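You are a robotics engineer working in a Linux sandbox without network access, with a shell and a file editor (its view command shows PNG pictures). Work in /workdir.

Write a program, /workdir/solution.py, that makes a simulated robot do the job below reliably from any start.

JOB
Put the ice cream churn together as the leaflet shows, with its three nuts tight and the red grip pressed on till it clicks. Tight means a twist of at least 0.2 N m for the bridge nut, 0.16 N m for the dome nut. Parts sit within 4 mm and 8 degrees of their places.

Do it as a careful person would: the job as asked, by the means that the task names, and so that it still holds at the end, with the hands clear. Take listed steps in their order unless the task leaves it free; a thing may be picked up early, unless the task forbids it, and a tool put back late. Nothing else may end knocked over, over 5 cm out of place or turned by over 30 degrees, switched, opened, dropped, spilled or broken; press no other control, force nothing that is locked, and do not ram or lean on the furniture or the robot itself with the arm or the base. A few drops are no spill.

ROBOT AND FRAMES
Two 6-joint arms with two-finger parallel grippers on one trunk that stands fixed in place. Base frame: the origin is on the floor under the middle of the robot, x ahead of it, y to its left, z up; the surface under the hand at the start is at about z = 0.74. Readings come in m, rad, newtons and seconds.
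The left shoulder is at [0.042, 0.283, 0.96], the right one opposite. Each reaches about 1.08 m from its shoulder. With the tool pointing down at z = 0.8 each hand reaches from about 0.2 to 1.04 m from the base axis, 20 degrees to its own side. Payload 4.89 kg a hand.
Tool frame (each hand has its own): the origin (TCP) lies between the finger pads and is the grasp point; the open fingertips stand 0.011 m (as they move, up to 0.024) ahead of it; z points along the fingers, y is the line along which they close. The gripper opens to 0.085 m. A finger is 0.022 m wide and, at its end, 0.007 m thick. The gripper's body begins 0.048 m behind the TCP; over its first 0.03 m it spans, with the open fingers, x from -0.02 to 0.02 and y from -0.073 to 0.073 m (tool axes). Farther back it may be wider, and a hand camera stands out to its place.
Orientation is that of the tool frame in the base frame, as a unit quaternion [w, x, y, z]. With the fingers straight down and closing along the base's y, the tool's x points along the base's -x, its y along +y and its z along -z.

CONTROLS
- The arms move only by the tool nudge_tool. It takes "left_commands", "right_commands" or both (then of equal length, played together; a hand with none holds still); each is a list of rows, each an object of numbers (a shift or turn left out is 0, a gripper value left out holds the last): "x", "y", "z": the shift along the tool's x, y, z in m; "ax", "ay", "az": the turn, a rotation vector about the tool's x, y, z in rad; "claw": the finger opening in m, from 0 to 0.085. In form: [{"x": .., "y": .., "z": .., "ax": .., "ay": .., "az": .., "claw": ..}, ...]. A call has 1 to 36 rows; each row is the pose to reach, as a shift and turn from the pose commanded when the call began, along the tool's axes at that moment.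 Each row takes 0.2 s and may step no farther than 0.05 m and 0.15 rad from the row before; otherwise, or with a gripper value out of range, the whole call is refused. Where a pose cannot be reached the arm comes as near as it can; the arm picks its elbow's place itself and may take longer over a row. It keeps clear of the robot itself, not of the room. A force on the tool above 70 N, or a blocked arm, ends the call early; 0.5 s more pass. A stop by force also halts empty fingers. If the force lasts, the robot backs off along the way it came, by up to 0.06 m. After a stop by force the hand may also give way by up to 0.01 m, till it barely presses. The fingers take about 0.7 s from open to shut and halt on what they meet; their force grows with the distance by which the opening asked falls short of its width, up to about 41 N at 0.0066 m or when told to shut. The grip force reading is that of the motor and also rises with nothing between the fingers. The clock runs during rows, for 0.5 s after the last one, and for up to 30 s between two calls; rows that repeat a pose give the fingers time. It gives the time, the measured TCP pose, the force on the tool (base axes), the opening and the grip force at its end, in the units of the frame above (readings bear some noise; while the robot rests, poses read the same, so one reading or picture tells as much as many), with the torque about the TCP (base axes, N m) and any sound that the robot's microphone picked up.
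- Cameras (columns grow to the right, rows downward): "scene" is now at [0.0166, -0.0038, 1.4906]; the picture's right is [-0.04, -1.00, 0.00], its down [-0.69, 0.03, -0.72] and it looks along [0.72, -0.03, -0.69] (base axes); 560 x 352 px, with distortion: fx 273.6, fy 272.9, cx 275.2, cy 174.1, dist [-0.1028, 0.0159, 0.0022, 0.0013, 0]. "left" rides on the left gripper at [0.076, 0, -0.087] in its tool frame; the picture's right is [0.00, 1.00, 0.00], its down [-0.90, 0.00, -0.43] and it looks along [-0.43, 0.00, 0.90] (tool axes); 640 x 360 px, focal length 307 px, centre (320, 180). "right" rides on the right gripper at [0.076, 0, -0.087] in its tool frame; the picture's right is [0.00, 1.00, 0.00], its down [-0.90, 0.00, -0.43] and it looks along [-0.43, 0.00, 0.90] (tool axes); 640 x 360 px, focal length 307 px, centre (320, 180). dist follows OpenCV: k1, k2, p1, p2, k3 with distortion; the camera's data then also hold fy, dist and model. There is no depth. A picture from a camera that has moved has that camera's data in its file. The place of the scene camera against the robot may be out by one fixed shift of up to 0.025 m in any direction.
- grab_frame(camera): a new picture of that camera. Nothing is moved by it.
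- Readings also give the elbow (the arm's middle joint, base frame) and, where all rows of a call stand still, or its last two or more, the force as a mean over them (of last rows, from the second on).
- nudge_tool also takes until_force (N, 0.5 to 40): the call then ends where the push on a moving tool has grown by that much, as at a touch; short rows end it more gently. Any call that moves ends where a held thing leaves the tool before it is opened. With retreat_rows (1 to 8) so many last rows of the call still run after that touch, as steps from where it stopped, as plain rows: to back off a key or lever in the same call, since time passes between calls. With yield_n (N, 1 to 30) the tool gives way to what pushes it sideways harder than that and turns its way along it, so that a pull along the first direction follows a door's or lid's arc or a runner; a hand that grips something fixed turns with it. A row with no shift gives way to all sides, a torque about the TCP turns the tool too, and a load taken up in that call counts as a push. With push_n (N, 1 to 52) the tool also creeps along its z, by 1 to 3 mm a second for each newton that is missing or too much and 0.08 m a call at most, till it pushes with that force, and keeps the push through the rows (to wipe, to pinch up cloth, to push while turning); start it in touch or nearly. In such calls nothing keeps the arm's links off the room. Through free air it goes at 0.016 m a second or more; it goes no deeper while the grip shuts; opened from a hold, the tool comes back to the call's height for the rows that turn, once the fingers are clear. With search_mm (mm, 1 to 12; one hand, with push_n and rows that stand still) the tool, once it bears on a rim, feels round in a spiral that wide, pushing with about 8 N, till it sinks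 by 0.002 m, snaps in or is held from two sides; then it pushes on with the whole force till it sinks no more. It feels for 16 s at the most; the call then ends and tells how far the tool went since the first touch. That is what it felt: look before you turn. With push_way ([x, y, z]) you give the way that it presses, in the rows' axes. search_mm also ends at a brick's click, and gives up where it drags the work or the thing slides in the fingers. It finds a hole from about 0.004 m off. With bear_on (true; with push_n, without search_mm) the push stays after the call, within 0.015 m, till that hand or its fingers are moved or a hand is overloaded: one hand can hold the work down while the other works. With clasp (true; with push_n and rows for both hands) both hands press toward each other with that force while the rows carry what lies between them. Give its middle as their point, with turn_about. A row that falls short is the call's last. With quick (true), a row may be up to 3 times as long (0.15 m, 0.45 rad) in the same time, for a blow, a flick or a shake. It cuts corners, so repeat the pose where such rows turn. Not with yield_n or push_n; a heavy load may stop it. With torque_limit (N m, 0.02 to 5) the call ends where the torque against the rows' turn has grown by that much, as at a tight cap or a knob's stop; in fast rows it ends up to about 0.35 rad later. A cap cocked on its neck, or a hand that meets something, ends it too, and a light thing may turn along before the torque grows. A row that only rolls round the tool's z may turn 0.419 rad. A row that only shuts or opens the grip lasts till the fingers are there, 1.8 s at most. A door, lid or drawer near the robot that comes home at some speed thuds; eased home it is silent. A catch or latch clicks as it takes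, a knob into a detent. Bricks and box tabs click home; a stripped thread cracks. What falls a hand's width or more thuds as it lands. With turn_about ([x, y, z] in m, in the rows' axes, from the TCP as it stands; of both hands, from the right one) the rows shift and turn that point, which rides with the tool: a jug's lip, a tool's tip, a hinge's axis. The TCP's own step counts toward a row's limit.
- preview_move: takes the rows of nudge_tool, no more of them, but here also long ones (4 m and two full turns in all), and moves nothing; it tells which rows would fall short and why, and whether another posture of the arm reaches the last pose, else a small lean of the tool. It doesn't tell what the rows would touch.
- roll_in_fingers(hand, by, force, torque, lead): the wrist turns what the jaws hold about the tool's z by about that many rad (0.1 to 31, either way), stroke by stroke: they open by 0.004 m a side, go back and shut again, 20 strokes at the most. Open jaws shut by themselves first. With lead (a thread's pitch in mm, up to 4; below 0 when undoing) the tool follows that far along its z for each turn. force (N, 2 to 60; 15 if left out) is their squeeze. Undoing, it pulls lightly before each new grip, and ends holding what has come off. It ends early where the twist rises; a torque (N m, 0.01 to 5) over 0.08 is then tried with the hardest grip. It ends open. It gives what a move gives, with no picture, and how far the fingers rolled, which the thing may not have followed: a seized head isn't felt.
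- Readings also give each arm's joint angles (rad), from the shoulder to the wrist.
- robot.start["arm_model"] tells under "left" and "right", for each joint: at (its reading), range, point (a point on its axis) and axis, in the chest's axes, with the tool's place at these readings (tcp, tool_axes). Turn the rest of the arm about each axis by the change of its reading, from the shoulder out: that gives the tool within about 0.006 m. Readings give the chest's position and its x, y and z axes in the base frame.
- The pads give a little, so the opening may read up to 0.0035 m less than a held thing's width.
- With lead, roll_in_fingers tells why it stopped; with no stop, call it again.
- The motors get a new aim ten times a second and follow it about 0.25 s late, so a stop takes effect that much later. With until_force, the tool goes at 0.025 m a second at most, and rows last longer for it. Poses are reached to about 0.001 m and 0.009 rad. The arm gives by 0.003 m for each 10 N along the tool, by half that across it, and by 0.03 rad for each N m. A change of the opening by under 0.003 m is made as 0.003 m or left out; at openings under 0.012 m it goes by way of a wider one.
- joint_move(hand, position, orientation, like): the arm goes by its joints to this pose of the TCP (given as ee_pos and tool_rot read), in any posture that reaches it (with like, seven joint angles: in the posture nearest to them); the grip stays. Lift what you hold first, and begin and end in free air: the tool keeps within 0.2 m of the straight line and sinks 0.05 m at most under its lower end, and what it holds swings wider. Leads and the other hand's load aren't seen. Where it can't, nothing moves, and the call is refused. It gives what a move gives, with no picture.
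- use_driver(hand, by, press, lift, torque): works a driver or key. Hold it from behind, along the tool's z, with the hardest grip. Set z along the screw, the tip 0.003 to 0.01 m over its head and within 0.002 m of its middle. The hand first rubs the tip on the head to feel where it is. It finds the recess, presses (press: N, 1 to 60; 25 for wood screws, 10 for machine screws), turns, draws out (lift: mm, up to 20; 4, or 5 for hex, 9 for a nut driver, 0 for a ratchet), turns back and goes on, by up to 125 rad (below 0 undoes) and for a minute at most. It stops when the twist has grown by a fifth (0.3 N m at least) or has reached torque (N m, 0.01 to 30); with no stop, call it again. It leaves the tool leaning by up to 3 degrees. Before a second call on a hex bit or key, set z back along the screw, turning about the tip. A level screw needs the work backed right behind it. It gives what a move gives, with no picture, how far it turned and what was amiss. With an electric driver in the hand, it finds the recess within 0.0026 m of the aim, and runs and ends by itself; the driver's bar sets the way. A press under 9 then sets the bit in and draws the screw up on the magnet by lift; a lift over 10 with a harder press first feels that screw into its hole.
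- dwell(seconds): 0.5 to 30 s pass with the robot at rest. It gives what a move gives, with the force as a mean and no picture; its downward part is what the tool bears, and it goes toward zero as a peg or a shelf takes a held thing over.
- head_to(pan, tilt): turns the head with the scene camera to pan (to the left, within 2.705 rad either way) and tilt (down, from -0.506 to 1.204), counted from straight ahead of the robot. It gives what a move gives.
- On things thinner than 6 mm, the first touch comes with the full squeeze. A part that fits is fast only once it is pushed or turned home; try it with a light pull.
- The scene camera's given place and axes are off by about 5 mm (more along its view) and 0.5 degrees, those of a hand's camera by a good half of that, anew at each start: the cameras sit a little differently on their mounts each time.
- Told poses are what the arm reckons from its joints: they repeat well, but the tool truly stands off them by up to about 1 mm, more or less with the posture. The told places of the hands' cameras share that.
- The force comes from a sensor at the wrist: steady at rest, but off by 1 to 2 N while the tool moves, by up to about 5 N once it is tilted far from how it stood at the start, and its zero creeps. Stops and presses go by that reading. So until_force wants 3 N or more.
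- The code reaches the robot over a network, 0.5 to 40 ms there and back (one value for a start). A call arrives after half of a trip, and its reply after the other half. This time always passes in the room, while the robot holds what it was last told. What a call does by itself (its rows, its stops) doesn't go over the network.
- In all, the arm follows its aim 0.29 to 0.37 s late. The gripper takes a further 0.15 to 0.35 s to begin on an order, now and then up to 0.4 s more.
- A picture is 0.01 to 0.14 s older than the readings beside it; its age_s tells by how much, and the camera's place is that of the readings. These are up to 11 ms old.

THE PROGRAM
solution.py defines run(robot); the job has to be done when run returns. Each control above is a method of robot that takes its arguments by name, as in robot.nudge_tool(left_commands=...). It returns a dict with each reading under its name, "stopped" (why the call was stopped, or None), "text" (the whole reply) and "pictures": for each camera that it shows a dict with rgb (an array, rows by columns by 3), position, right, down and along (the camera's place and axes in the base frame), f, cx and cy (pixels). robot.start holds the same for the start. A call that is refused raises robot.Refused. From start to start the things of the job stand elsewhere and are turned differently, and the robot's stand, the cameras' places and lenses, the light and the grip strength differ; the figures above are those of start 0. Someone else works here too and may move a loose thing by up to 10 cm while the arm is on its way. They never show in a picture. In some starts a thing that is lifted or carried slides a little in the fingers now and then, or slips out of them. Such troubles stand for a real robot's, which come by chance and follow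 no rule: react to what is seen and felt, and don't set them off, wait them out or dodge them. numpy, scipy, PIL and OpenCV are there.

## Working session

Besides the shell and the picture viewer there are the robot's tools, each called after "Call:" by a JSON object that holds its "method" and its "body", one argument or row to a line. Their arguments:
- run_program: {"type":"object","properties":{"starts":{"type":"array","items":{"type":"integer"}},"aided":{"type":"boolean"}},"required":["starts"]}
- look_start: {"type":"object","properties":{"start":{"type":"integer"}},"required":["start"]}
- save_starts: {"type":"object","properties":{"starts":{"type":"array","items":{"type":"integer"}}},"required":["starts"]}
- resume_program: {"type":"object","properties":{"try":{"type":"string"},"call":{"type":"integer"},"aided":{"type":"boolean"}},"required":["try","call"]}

Start 0 reads:
t: 0.0
left_ee_pos: [0.5134, 0.2255, 1.0222]
left_tool_rot: [0.0, 0.0, 1.0, 0.0]
left_force: [0.0, 0.0, 0.0]
left_wrist_torque: [0.0, 0.0, 0.0]
left_grip_width: 0.0851
left_grasp_force: 0.0
left_joint angles: [0.129, 0.003, 0.0, 1.88, 1.883, 1.571, 0.129]
left_elbow: [0.061, 0.4129, 1.385]
right_ee_pos: [0.6756, -0.3229, 1.0764]
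right_tool_rot: [0.0, 0.0, 1.0, 0.0]
right_force: [0.0, 0.0, 0.0]
right_wrist_torque: [0.0, 0.0, 0.0]
right_grip_width: 0.0851
right_grasp_force: 0.0
right_joint angles: [-0.061, 0.284, 0.0, 1.412, 1.698, 1.571, -0.059]
right_elbow: [0.1801, -0.42, 1.3681]
chest position: [0.0001, 0.0, 0.96]
chest axes: [[1.0, 0.0, 0.0], [0.0, 1.0, 0.0], [0.0, 0.0, 1.0]]
head pan, tilt: [-0.037, 0.768]
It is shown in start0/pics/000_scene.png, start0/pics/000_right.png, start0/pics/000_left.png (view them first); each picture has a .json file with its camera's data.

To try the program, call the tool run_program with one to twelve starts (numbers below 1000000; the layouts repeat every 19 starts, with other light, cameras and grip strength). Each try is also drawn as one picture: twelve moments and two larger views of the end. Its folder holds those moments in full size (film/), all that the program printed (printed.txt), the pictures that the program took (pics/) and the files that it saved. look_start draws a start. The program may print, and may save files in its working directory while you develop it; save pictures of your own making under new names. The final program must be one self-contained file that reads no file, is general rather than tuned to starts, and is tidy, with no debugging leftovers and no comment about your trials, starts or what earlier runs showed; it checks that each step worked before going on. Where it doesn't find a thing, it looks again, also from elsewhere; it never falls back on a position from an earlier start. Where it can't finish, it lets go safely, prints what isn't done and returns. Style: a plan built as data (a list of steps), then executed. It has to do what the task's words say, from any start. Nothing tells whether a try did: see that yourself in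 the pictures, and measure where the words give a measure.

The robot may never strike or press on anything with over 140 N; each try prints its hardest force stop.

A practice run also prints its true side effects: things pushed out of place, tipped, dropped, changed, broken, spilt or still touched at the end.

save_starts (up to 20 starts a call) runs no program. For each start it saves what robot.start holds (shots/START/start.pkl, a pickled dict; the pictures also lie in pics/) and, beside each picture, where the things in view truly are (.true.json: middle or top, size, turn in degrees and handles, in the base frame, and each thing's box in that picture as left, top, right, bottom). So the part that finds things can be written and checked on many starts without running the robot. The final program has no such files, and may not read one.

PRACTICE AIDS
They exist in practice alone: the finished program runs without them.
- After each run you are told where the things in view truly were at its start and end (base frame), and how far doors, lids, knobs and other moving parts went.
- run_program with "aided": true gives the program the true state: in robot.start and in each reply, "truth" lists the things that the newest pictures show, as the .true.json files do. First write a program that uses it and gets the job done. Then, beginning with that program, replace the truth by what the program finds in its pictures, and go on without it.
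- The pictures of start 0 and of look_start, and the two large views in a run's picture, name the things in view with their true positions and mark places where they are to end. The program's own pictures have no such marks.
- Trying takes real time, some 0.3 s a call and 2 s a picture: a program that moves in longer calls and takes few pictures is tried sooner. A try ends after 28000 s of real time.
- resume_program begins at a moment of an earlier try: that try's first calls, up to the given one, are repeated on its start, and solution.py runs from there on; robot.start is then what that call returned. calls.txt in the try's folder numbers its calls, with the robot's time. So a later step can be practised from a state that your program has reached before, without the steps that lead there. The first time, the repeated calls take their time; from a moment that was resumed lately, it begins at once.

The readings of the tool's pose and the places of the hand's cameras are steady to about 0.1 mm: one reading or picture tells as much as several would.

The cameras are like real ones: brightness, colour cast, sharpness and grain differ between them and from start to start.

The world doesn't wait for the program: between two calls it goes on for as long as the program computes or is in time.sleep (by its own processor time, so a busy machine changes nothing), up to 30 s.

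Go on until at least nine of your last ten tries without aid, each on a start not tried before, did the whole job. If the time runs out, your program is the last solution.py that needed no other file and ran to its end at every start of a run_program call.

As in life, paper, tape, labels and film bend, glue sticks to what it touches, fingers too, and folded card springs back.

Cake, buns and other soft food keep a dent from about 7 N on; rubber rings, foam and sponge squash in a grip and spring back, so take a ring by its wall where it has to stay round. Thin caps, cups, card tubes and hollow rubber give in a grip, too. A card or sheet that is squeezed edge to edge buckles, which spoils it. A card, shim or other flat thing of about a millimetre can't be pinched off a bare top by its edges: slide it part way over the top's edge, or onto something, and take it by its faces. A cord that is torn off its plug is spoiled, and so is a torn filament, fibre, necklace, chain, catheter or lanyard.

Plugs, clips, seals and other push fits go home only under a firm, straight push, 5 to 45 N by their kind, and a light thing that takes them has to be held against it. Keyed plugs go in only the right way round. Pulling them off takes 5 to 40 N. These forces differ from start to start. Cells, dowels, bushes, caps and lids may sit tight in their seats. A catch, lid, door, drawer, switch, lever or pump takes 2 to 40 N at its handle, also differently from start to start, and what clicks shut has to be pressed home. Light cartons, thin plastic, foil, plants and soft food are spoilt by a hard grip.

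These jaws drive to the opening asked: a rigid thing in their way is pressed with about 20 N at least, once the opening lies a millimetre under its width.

```bash
cd /workdir; ls -laR . | head -50; cat start0/pics/*.json; nproc; free -g; python3 -V
```

```text
.:
total 16
drwxr-xr-x  4 agent agent 4096 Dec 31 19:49 .
drwxr-xr-x 22 root  root  4096 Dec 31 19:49 ..
drwxr-xr-x  2 agent agent 4096 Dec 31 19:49 pics
drwxr-xr-x  3 agent agent 4096 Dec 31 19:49 start0

./pics:
total 8
drwxr-xr-x 2 agent agent 4096 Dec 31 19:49 .
drwxr-xr-x 4 agent agent 4096 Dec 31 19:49 ..

./start0:
total 12
drwxr-xr-x 3 agent agent 4096 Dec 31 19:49 .
drwxr-xr-x 4 agent agent 4096 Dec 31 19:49 ..
drwxr-xr-x 2 agent agent 4096 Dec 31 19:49 pics

./start0/pics:
total 920
drwxr-xr-x 2 agent agent   4096 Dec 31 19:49 .
drwxr-xr-x 3 agent agent   4096 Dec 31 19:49 ..
-rw-r--r-- 1 agent agent    197 Jan  1  1970 000_left.json
-rw-r--r-- 1 agent agent 317266 Jan  1  1970 000_left.png
-rw-r--r-- 1 agent agent    197 Jan  1  1970 000_right.json
-rw-r--r-- 1 agent agent 301081 Jan  1  1970 000_right.png
-rw-r--r-- 1 agent agent    278 Jan  1  1970 000_scene.json
-rw-r--r-- 1 agent agent 296260 Jan  1  1970 000_scene.png
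{"position": [0.4367, 0.2251, 1.1083], "right": [0.0003, 1.0, -0.0001], "down": [0.9027, -0.0003, 0.4303], "along": [0.4303, -0.0001, -0.9027], "f": 307.4, "cx": 320.0, "cy": 180.0, "age_s": 0.027}{"position": [0.5991, -0.3232, 1.1629], "right": [0.0011, 1.0, -0.0002], "down": [0.9026, -0.001, 0.4303], "along": [0.4303, -0.0006, -0.9026], "f": 307.4, "cx": 320.0, "cy": 180.0, "age_s": 0.048}{"position": [0.0166, -0.0038, 1.4906], "right": [-0.0367, -0.9993, 0.0], "down": [-0.6943, 0.0255, -0.7192], "along": [0.7188, -0.0264, -0.6948], "f": 273.6, "cx": 275.2, "cy": 174.1, "fy": 272.9, "dist": [-0.1028, 0.0159, 0.0022, 0.0013, 0], "model": "radial", "age_s": 0.054}2
               total        used        free      shared  buff/cache   available
Mem:               3           0           3           0           0           3
Swap:              0           0           0
Python 3.13.15
```

View /workdir/start0/pics/000_scene.png

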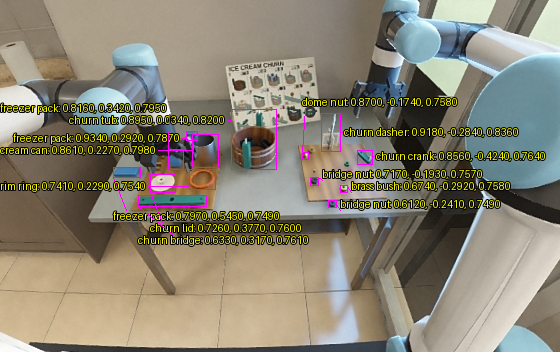

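View /workdir/start0/pics/000_right.png

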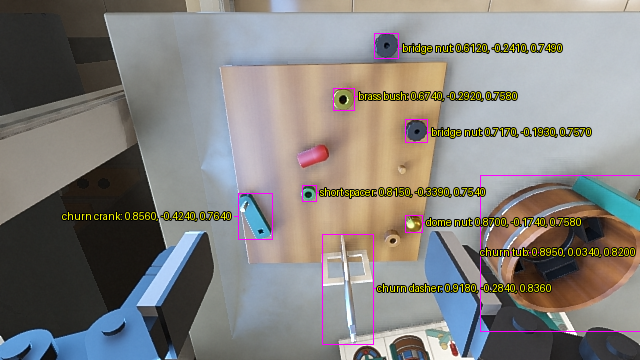

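View /workdir/start0/pics/000_left.png

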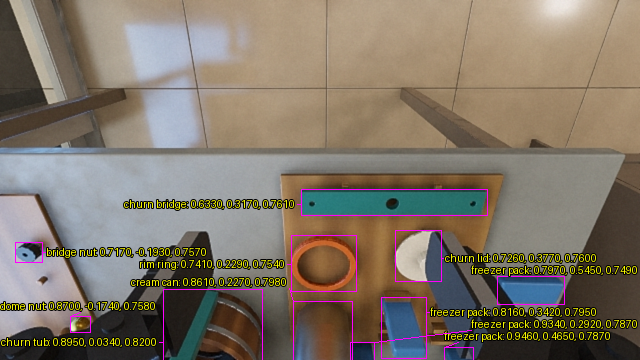

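Call:
{"method": "save_starts", "body": {
  "starts": [0,1,2,3,4,5,6,7,8,9,10,11,12,13,14,15,16,17,18]
}}

```text
shots/0: start.pkl, pics/000_scene.true.json, pics/000_right.true.json, pics/000_left.true.json
shots/1: start.pkl, pics/000_scene.true.json, pics/000_right.true.json, pics/000_left.true.json
shots/2: start.pkl, pics/000_scene.true.json, pics/000_right.true.json, pics/000_left.true.json
shots/3: start.pkl, pics/000_scene.true.json, pics/000_right.true.json, pics/000_left.true.json
shots/4: start.pkl, pics/000_scene.true.json, pics/000_right.true.json, pics/000_left.true.json
shots/5: start.pkl, pics/000_scene.true.json, pics/000_right.true.json, pics/000_left.true.json
shots/6: start.pkl, pics/000_scene.true.json, pics/000_right.true.json, pics/000_left.true.json
shots/7: start.pkl, pics/000_scene.true.json, pics/000_right.true.json, pics/000_left.true.json
shots/8: start.pkl, pics/000_scene.true.json, pics/000_right.true.json, pics/000_left.true.json
shots/9: start.pkl, pics/000_scene.true.json, pics/000_right.true.json, pics/000_left.true.json
shots/10: start.pkl, pics/000_scene.true.json, pics/000_right.true.json, pics/000_left.true.json
shots/11: start.pkl, pics/000_scene.true.json, pics/000_right.true.json, pics/000_left.true.json
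shots/12: start.pkl, pics/000_scene.true.json, pics/000_right.true.json, pics/000_left.true.json
shots/13: start.pkl, pics/000_scene.true.json, pics/000_right.true.json, pics/000_left.true.json
shots/14: start.pkl, pics/000_scene.true.json, pics/000_right.true.json, pics/000_left.true.json
shots/15: start.pkl, pics/000_scene.true.json, pics/000_right.true.json, pics/000_left.true.json
shots/16: start.pkl, pics/000_scene.true.json, pics/000_right.true.json, pics/000_left.true.json
shots/17: start.pkl, pics/000_scene.true.json, pics/000_right.true.json, pics/000_left.true.json
shots/18: start.pkl, pics/000_scene.true.json, pics/000_right.true.json, pics/000_left.true.json
```

```bash
cd /workdir; ls -R shots/0; cat shots/0/pics/000_scene.true.json; echo; cat shots/0/pics/000_right.true.json; echo; python3 -c "
import pickle
d=pickle.load(open('shots/0/start.pkl','rb'))
for k,v in d.items():
    if k=='pictures':
        for c,p in v.items(): print(c,{a:(b if a!='rgb' else b.shape) for a,b in p.items()})
    else: print(k,':',v)
"; pip list 2>/dev/null
```

```text
shots/0:
pics
start.pkl

shots/0/pics:
000_left.json
000_left.png
000_left.true.json
000_right.json
000_right.png
000_right.true.json
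000_scene.json
000_scene.png
000_scene.true.json
{"time_s": 0.0, "things": [{"name": "churn tub", "centre": [0.895, 0.034, 0.82], "size": [0.23, 0.184, 0.161], "yaw": -13.0, "tilt": 0, "foot_top_z": [0.74, 0.901], "box": [231, 109, 276, 169]}, {"name": "cream can", "centre": [0.861, 0.227, 0.798], "size": [0.084, 0.084, 0.1], "yaw": -90.0, "tilt": 0, "foot_top_z": [0.748, 0.848], "box": [192, 134, 218, 167]}, {"name": "freezer pack", "centre": [0.946, 0.465, 0.787], "size": [0.044, 0.018, 0.095], "yaw": 88.0, "tilt": 0, "foot_top_z": [0.74, 0.835]}, {"name": "freezer pack", "centre": [0.934, 0.292, 0.787], "size": [0.044, 0.018, 0.095], "yaw": -96.0, "tilt": 0, "foot_top_z": [0.74, 0.835], "box": [186, 131, 197, 140]}, {"name": "freezer pack", "centre": [0.797, 0.545, 0.749], "size": [0.044, 0.018, 0.095], "yaw": -2.0, "tilt": 90, "foot_top_z": [0.74, 0.758], "box": [113, 167, 140, 177]}, {"name": "freezer pack", "centre": [0.816, 0.342, 0.795], "size": [0.044, 0.018, 0.095], "yaw": -90.0, "tilt": 0, "foot_top_z": [0.748, 0.843], "box": [168, 149, 183, 169]}, {"name": "churn dasher", "centre": [0.918, -0.284, 0.836], "size": [0.072, 0.072, 0.177], "yaw": -84.0, "tilt": 0, "foot_top_z": [0.748, 0.925], "box": [321, 113, 340, 151]}, {"name": "rim ring", "centre": [0.741, 0.229, 0.754], "size": [0.094, 0.092, 0.013], "yaw": -90.0, "tilt": 0, "foot_top_z": [0.748, 0.761], "box": [189, 169, 215, 189]}, {"name": "churn lid", "centre": [0.726, 0.377, 0.76], "size": [0.09, 0.09, 0.025], "yaw": -90.0, "tilt": 0, "foot_top_z": [0.748, 0.773], "box": [150, 174, 175, 192]}, {"name": "churn bridge", "centre": [0.633, 0.317, 0.761], "size": [0.234, 0.034, 0.01], "yaw": -90.0, "tilt": 0, "foot_top_z": [0.756, 0.766], "box": [138, 195, 206, 206]}, {"name": "brass bush", "centre": [0.674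, -0.292, 0.758], "size": [0.026, 0.025, 0.02], "yaw": -37.0, "tilt": 0, "foot_top_z": [0.748, 0.768], "box": [340, 185, 347, 192]}, {"name": "short spacer", "centre": [0.815, -0.339, 0.754], "size": [0.021, 0.021, 0.012], "yaw": 29.0, "tilt": 0, "foot_top_z": [0.748, 0.759]}, {"name": "churn crank", "centre": [0.856, -0.424, 0.764], "size": [0.078, 0.025, 0.033], "yaw": -160.0, "tilt": 0, "foot_top_z": [0.748, 0.781], "box": [357, 150, 372, 164]}, {"name": "bridge nut", "centre": [0.717, -0.193, 0.757], "size": [0.028, 0.028, 0.018], "yaw": -54.0, "tilt": 0, "foot_top_z": [0.748, 0.766], "box": [310, 177, 318, 185]}, {"name": "bridge nut", "centre": [0.612, -0.241, 0.749], "size": [0.028, 0.028, 0.018], "yaw": -76.0, "tilt": 0, "foot_top_z": [0.74, 0.758], "box": [328, 200, 336, 207]}, {"name": "dome nut", "centre": [0.87, -0.174, 0.758], "size": [0.024, 0.024, 0.02], "yaw": -123.0, "tilt": 0, "foot_top_z": [0.748, 0.767], "box": [302, 152, 308, 159]}]}
{"time_s": 0.0, "things": [{"name": "churn tub", "centre": [0.895, 0.034, 0.82], "size": [0.23, 0.184, 0.161], "yaw": -13.0, "tilt": 0, "foot_top_z": [0.74, 0.901], "box": [480, 175, 640, 331]}, {"name": "cream can", "centre": [0.861, 0.227, 0.798], "size": [0.084, 0.084, 0.1], "yaw": -90.0, "tilt": 0, "foot_top_z": [0.748, 0.848]}, {"name": "freezer pack", "centre": [0.946, 0.465, 0.787], "size": [0.044, 0.018, 0.095], "yaw": 88.0, "tilt": 0, "foot_top_z": [0.74, 0.835]}, {"name": "freezer pack", "centre": [0.934, 0.292, 0.787], "size": [0.044, 0.018, 0.095], "yaw": -96.0, "tilt": 0, "foot_top_z": [0.74, 0.835]}, {"name": "freezer pack", "centre": [0.797, 0.545, 0.749], "size": [0.044, 0.018, 0.095], "yaw": -2.0, "tilt": 90, "foot_top_z": [0.74, 0.758]}, {"name": "freezer pack", "centre": [0.816, 0.342, 0.795], "size":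 [0.044, 0.018, 0.095], "yaw": -90.0, "tilt": 0, "foot_top_z": [0.748, 0.843]}, {"name": "churn dasher", "centre": [0.918, -0.284, 0.836], "size": [0.072, 0.072, 0.177], "yaw": -84.0, "tilt": 0, "foot_top_z": [0.748, 0.925], "box": [322, 234, 373, 344]}, {"name": "rim ring", "centre": [0.741, 0.229, 0.754], "size": [0.094, 0.092, 0.013], "yaw": -90.0, "tilt": 0, "foot_top_z": [0.748, 0.761]}, {"name": "churn lid", "centre": [0.726, 0.377, 0.76], "size": [0.09, 0.09, 0.025], "yaw": -90.0, "tilt": 0, "foot_top_z": [0.748, 0.773]}, {"name": "churn bridge", "centre": [0.633, 0.317, 0.761], "size": [0.234, 0.034, 0.01], "yaw": -90.0, "tilt": 0, "foot_top_z": [0.756, 0.766]}, {"name": "brass bush", "centre": [0.674, -0.292, 0.758], "size": [0.026, 0.025, 0.02], "yaw": -37.0, "tilt": 0, "foot_top_z": [0.748, 0.768], "box": [333, 88, 354, 110]}, {"name": "short spacer", "centre": [0.815, -0.339, 0.754], "size": [0.021, 0.021, 0.012], "yaw": 29.0, "tilt": 0, "foot_top_z": [0.748, 0.759], "box": [302, 185, 316, 201]}, {"name": "churn crank", "centre": [0.856, -0.424, 0.764], "size": [0.078, 0.025, 0.033], "yaw": -160.0, "tilt": 0, "foot_top_z": [0.748, 0.781], "box": [238, 193, 272, 239]}, {"name": "bridge nut", "centre": [0.717, -0.193, 0.757], "size": [0.028, 0.028, 0.018], "yaw": -54.0, "tilt": 0, "foot_top_z": [0.748, 0.766], "box": [405, 119, 427, 142]}, {"name": "bridge nut", "centre": [0.612, -0.241, 0.749], "size": [0.028, 0.028, 0.018], "yaw": -76.0, "tilt": 0, "foot_top_z": [0.74, 0.758], "box": [374, 33, 398, 58]}, {"name": "dome nut", "centre": [0.87, -0.174, 0.758], "size": [0.024, 0.024, 0.02], "yaw": -123.0, "tilt": 0, "foot_top_z": [0.748, 0.767], "box": [405, 215, 422, 232]}]}
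stopped : None
text : t: 0.0
left_ee_pos: [0.5134, 0.2255, 1.0222]
left_tool_rot: [0.0, 0.0, 1.0, 0.0]
left_force: [0.0, 0.0, 0.0]
left_wrist_torque: [0.0, 0.0, 0.0]
left_grip_width: 0.0851
left_grasp_force: 0.0
left_joint angles: [0.129, 0.003, 0.0, 1.88, 1.883, 1.571, 0.129]
left_elbow: [0.061, 0.4129, 1.385]
right_ee_pos: [0.6756, -0.3229, 1.0764]
right_tool_rot: [0.0, 0.0, 1.0, 0.0]
right_force: [0.0, 0.0, 0.0]
right_wrist_torque: [0.0, 0.0, 0.0]
right_grip_width: 0.0851
right_grasp_force: 0.0
right_joint angles: [-0.061, 0.284, 0.0, 1.412, 1.698, 1.571, -0.059]
right_elbow: [0.1801, -0.42, 1.3681]
chest position: [0.0001, 0.0, 0.96]
chest axes: [[1.0, 0.0, 0.0], [0.0, 1.0, 0.0], [0.0, 0.0, 1.0]]
head pan, tilt: [-0.037, 0.768]
t : 0.0
left_ee_pos : [0.5134, 0.2255, 1.0222]
left_tool_rot : [0.0, 0.0, 1.0, 0.0]
left_force : [0.0, 0.0, 0.0]
left_wrist_torque : [0.0, 0.0, 0.0]
left_grip_width : 0.0851
left_grasp_force : 0.0
left_joint angles : [0.129, 0.003, 0.0, 1.88, 1.883, 1.571, 0.129]
left_elbow : [0.061, 0.4129, 1.385]
right_ee_pos : [0.6756, -0.3229, 1.0764]
right_tool_rot : [0.0, 0.0, 1.0, 0.0]
right_force : [0.0, 0.0, 0.0]
right_wrist_torque : [0.0, 0.0, 0.0]
right_grip_width : 0.0851
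right_grasp_force : 0.0
right_joint angles : [-0.061, 0.284, 0.0, 1.412, 1.698, 1.571, -0.059]
right_elbow : [0.1801, -0.42, 1.3681]
chest position : [0.0001, 0.0, 0.96]
chest axes : [[1.0, 0.0, 0.0], [0.0, 1.0, 0.0], [0.0, 0.0, 1.0]]
head pan, tilt : [-0.037, 0.768]
scene {'position': array([ 0.0166, -0.0038,  1.4906]), 'right': array([-0.0367, -0.9993,  0.    ]), 'down': array([-0.6943,  0.0255, -0.7192]), 'along': array([ 0.7188, -0.0264, -0.6948]), 'f': 273.6, 'cx': 275.2, 'cy': 174.1, 'fy': 272.9, 'dist': array([-0.1028,  0.0159,  0.0022,  0.0013,  0.    ]), 'model': 'radial', 'age_s': 0.054, 'rgb': (352, 560, 3)}
right {'position': array([ 0.5991, -0.3232,  1.1629]), 'right': array([ 1.1e-03,  1.0e+00, -2.0e-04]), 'down': array([ 0.9026, -0.001 ,  0.4303]), 'along': array([ 4.303e-01, -6.000e-04, -9.026e-01]), 'f': 307.4, 'cx': 320.0, 'cy': 180.0, 'age_s': 0.048, 'rgb': (360, 640, 3)}
left {'position': array([0.4367, 0.2251, 1.1083]), 'right': array([ 3.e-04,  1.e+00, -1.e-04]), 'down': array([ 9.027e-01, -3.000e-04,  4.303e-01]), 'along': array([ 4.303e-01, -1.000e-04, -9.027e-01]), 'f': 307.4, 'cx': 320.0, 'cy': 180.0, 'age_s': 0.027, 'rgb': (360, 640, 3)}
arm_model : {'left': {'at': [0.12968, 0.00367, 0.0, 1.88007, 1.88408, 1.57062, 0.13003], 'range': [[-2.96706, 2.96706], [-1.65806, 1.95477], [0.0, 0.0], [0.03491, 2.86234], [-1.15192, 4.76475], [-2.96706, 2.96706], [-3.05433, 3.05433]], 'point': [[0.06, 0.42, 0.0], [0.0422, 0.2832, 0.0], [0.0422, 0.2832, 0.0], [0.0606, 0.4129, 0.425], [0.4305, 0.3646, 0.3044], [0.414, 0.2387, 0.3044], [0.5132, 0.2257, 0.2044]], 'axis': [[0.0, 0.0, -1.0], [0.1294, 0.9916, 0.0], [0.0, 0.0, 0.0], [0.1294, 0.9916, 0.0], [-0.1294, -0.9916, 0.0], [0.9916, -0.1294, 0.0004], [-0.0004, 0.0002, 1.0]], 'slides': [False, False, False, False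, False, False, False], 'tcp': [0.5133, 0.2257, 0.0624], 'tool_axes': [[-1.0, -0.0003, -0.0004], [-0.0003, 1.0, -0.0002], [0.0004, -0.0002, -1.0]]}, 'right': {'at': [-0.06021, 0.28536, 0.0, 1.4118, 1.69751, 1.57132, -0.05969], 'range': [[-2.96706, 2.96706], [-1.65806, 1.95477], [0.0, 0.0], [0.03491, 2.86234], [-1.15192, 4.76475], [-2.96706, 2.96706], [-3.05433, 3.05433]], 'point': [[0.06, -0.42, 0.0], [0.0683, -0.2823, 0.0], [0.0683, -0.2823, 0.0], [0.1798, -0.4202, 0.4078], [0.568, -0.4436, 0.3584], [0.5757, -0.3169, 0.3584], [0.6755, -0.3229, 0.2585]], 'axis': [[0.0, 0.0, 1.0], [0.0602, 0.9982, 0.0], [0.0, 0.0, 0.0], [0.0602, 0.9982, 0.0], [-0.0602, -0.9982, 0.0], [-0.9982, 0.0602, -0.0003], [0.0003, -0.0005, -1.0]], 'slides': [False, False, False, False, False, False, False], 'tcp': [0.6755, -0.323, 0.1164], 'tool_axes': [[-1.0, 0.0006, -0.0003], [0.0006, 1.0, -0.0005], [0.0003, -0.0005, -1.0]]}}
```

```bash
cd /workdir; mkdir -p v; python3 -c "
from PIL import Image
im=Image.open('shots/0/pics/000_scene.png'); print(im.size)
im.crop((90,40,420,230)).resize((1650,950),Image.LANCZOS).save('v/a.png')
Image.open('shots/0/pics/000_right.png').resize((1600,900),Image.LANCZOS).save('v/b.png')
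ims=[Image.open(f'shots/{i}/pics/000_scene.png') for i in range(19)]
for k in range(2):
  W=Image.new('RGB',(560*3,352*3))
  for i,im in enumerate(ims[1+k*9:10+k*9]): W.paste(im,(560*(i%3),352*(i//3)))
  W.save(f'v/m{k}.png')
"
```

```text
(560, 352)
```

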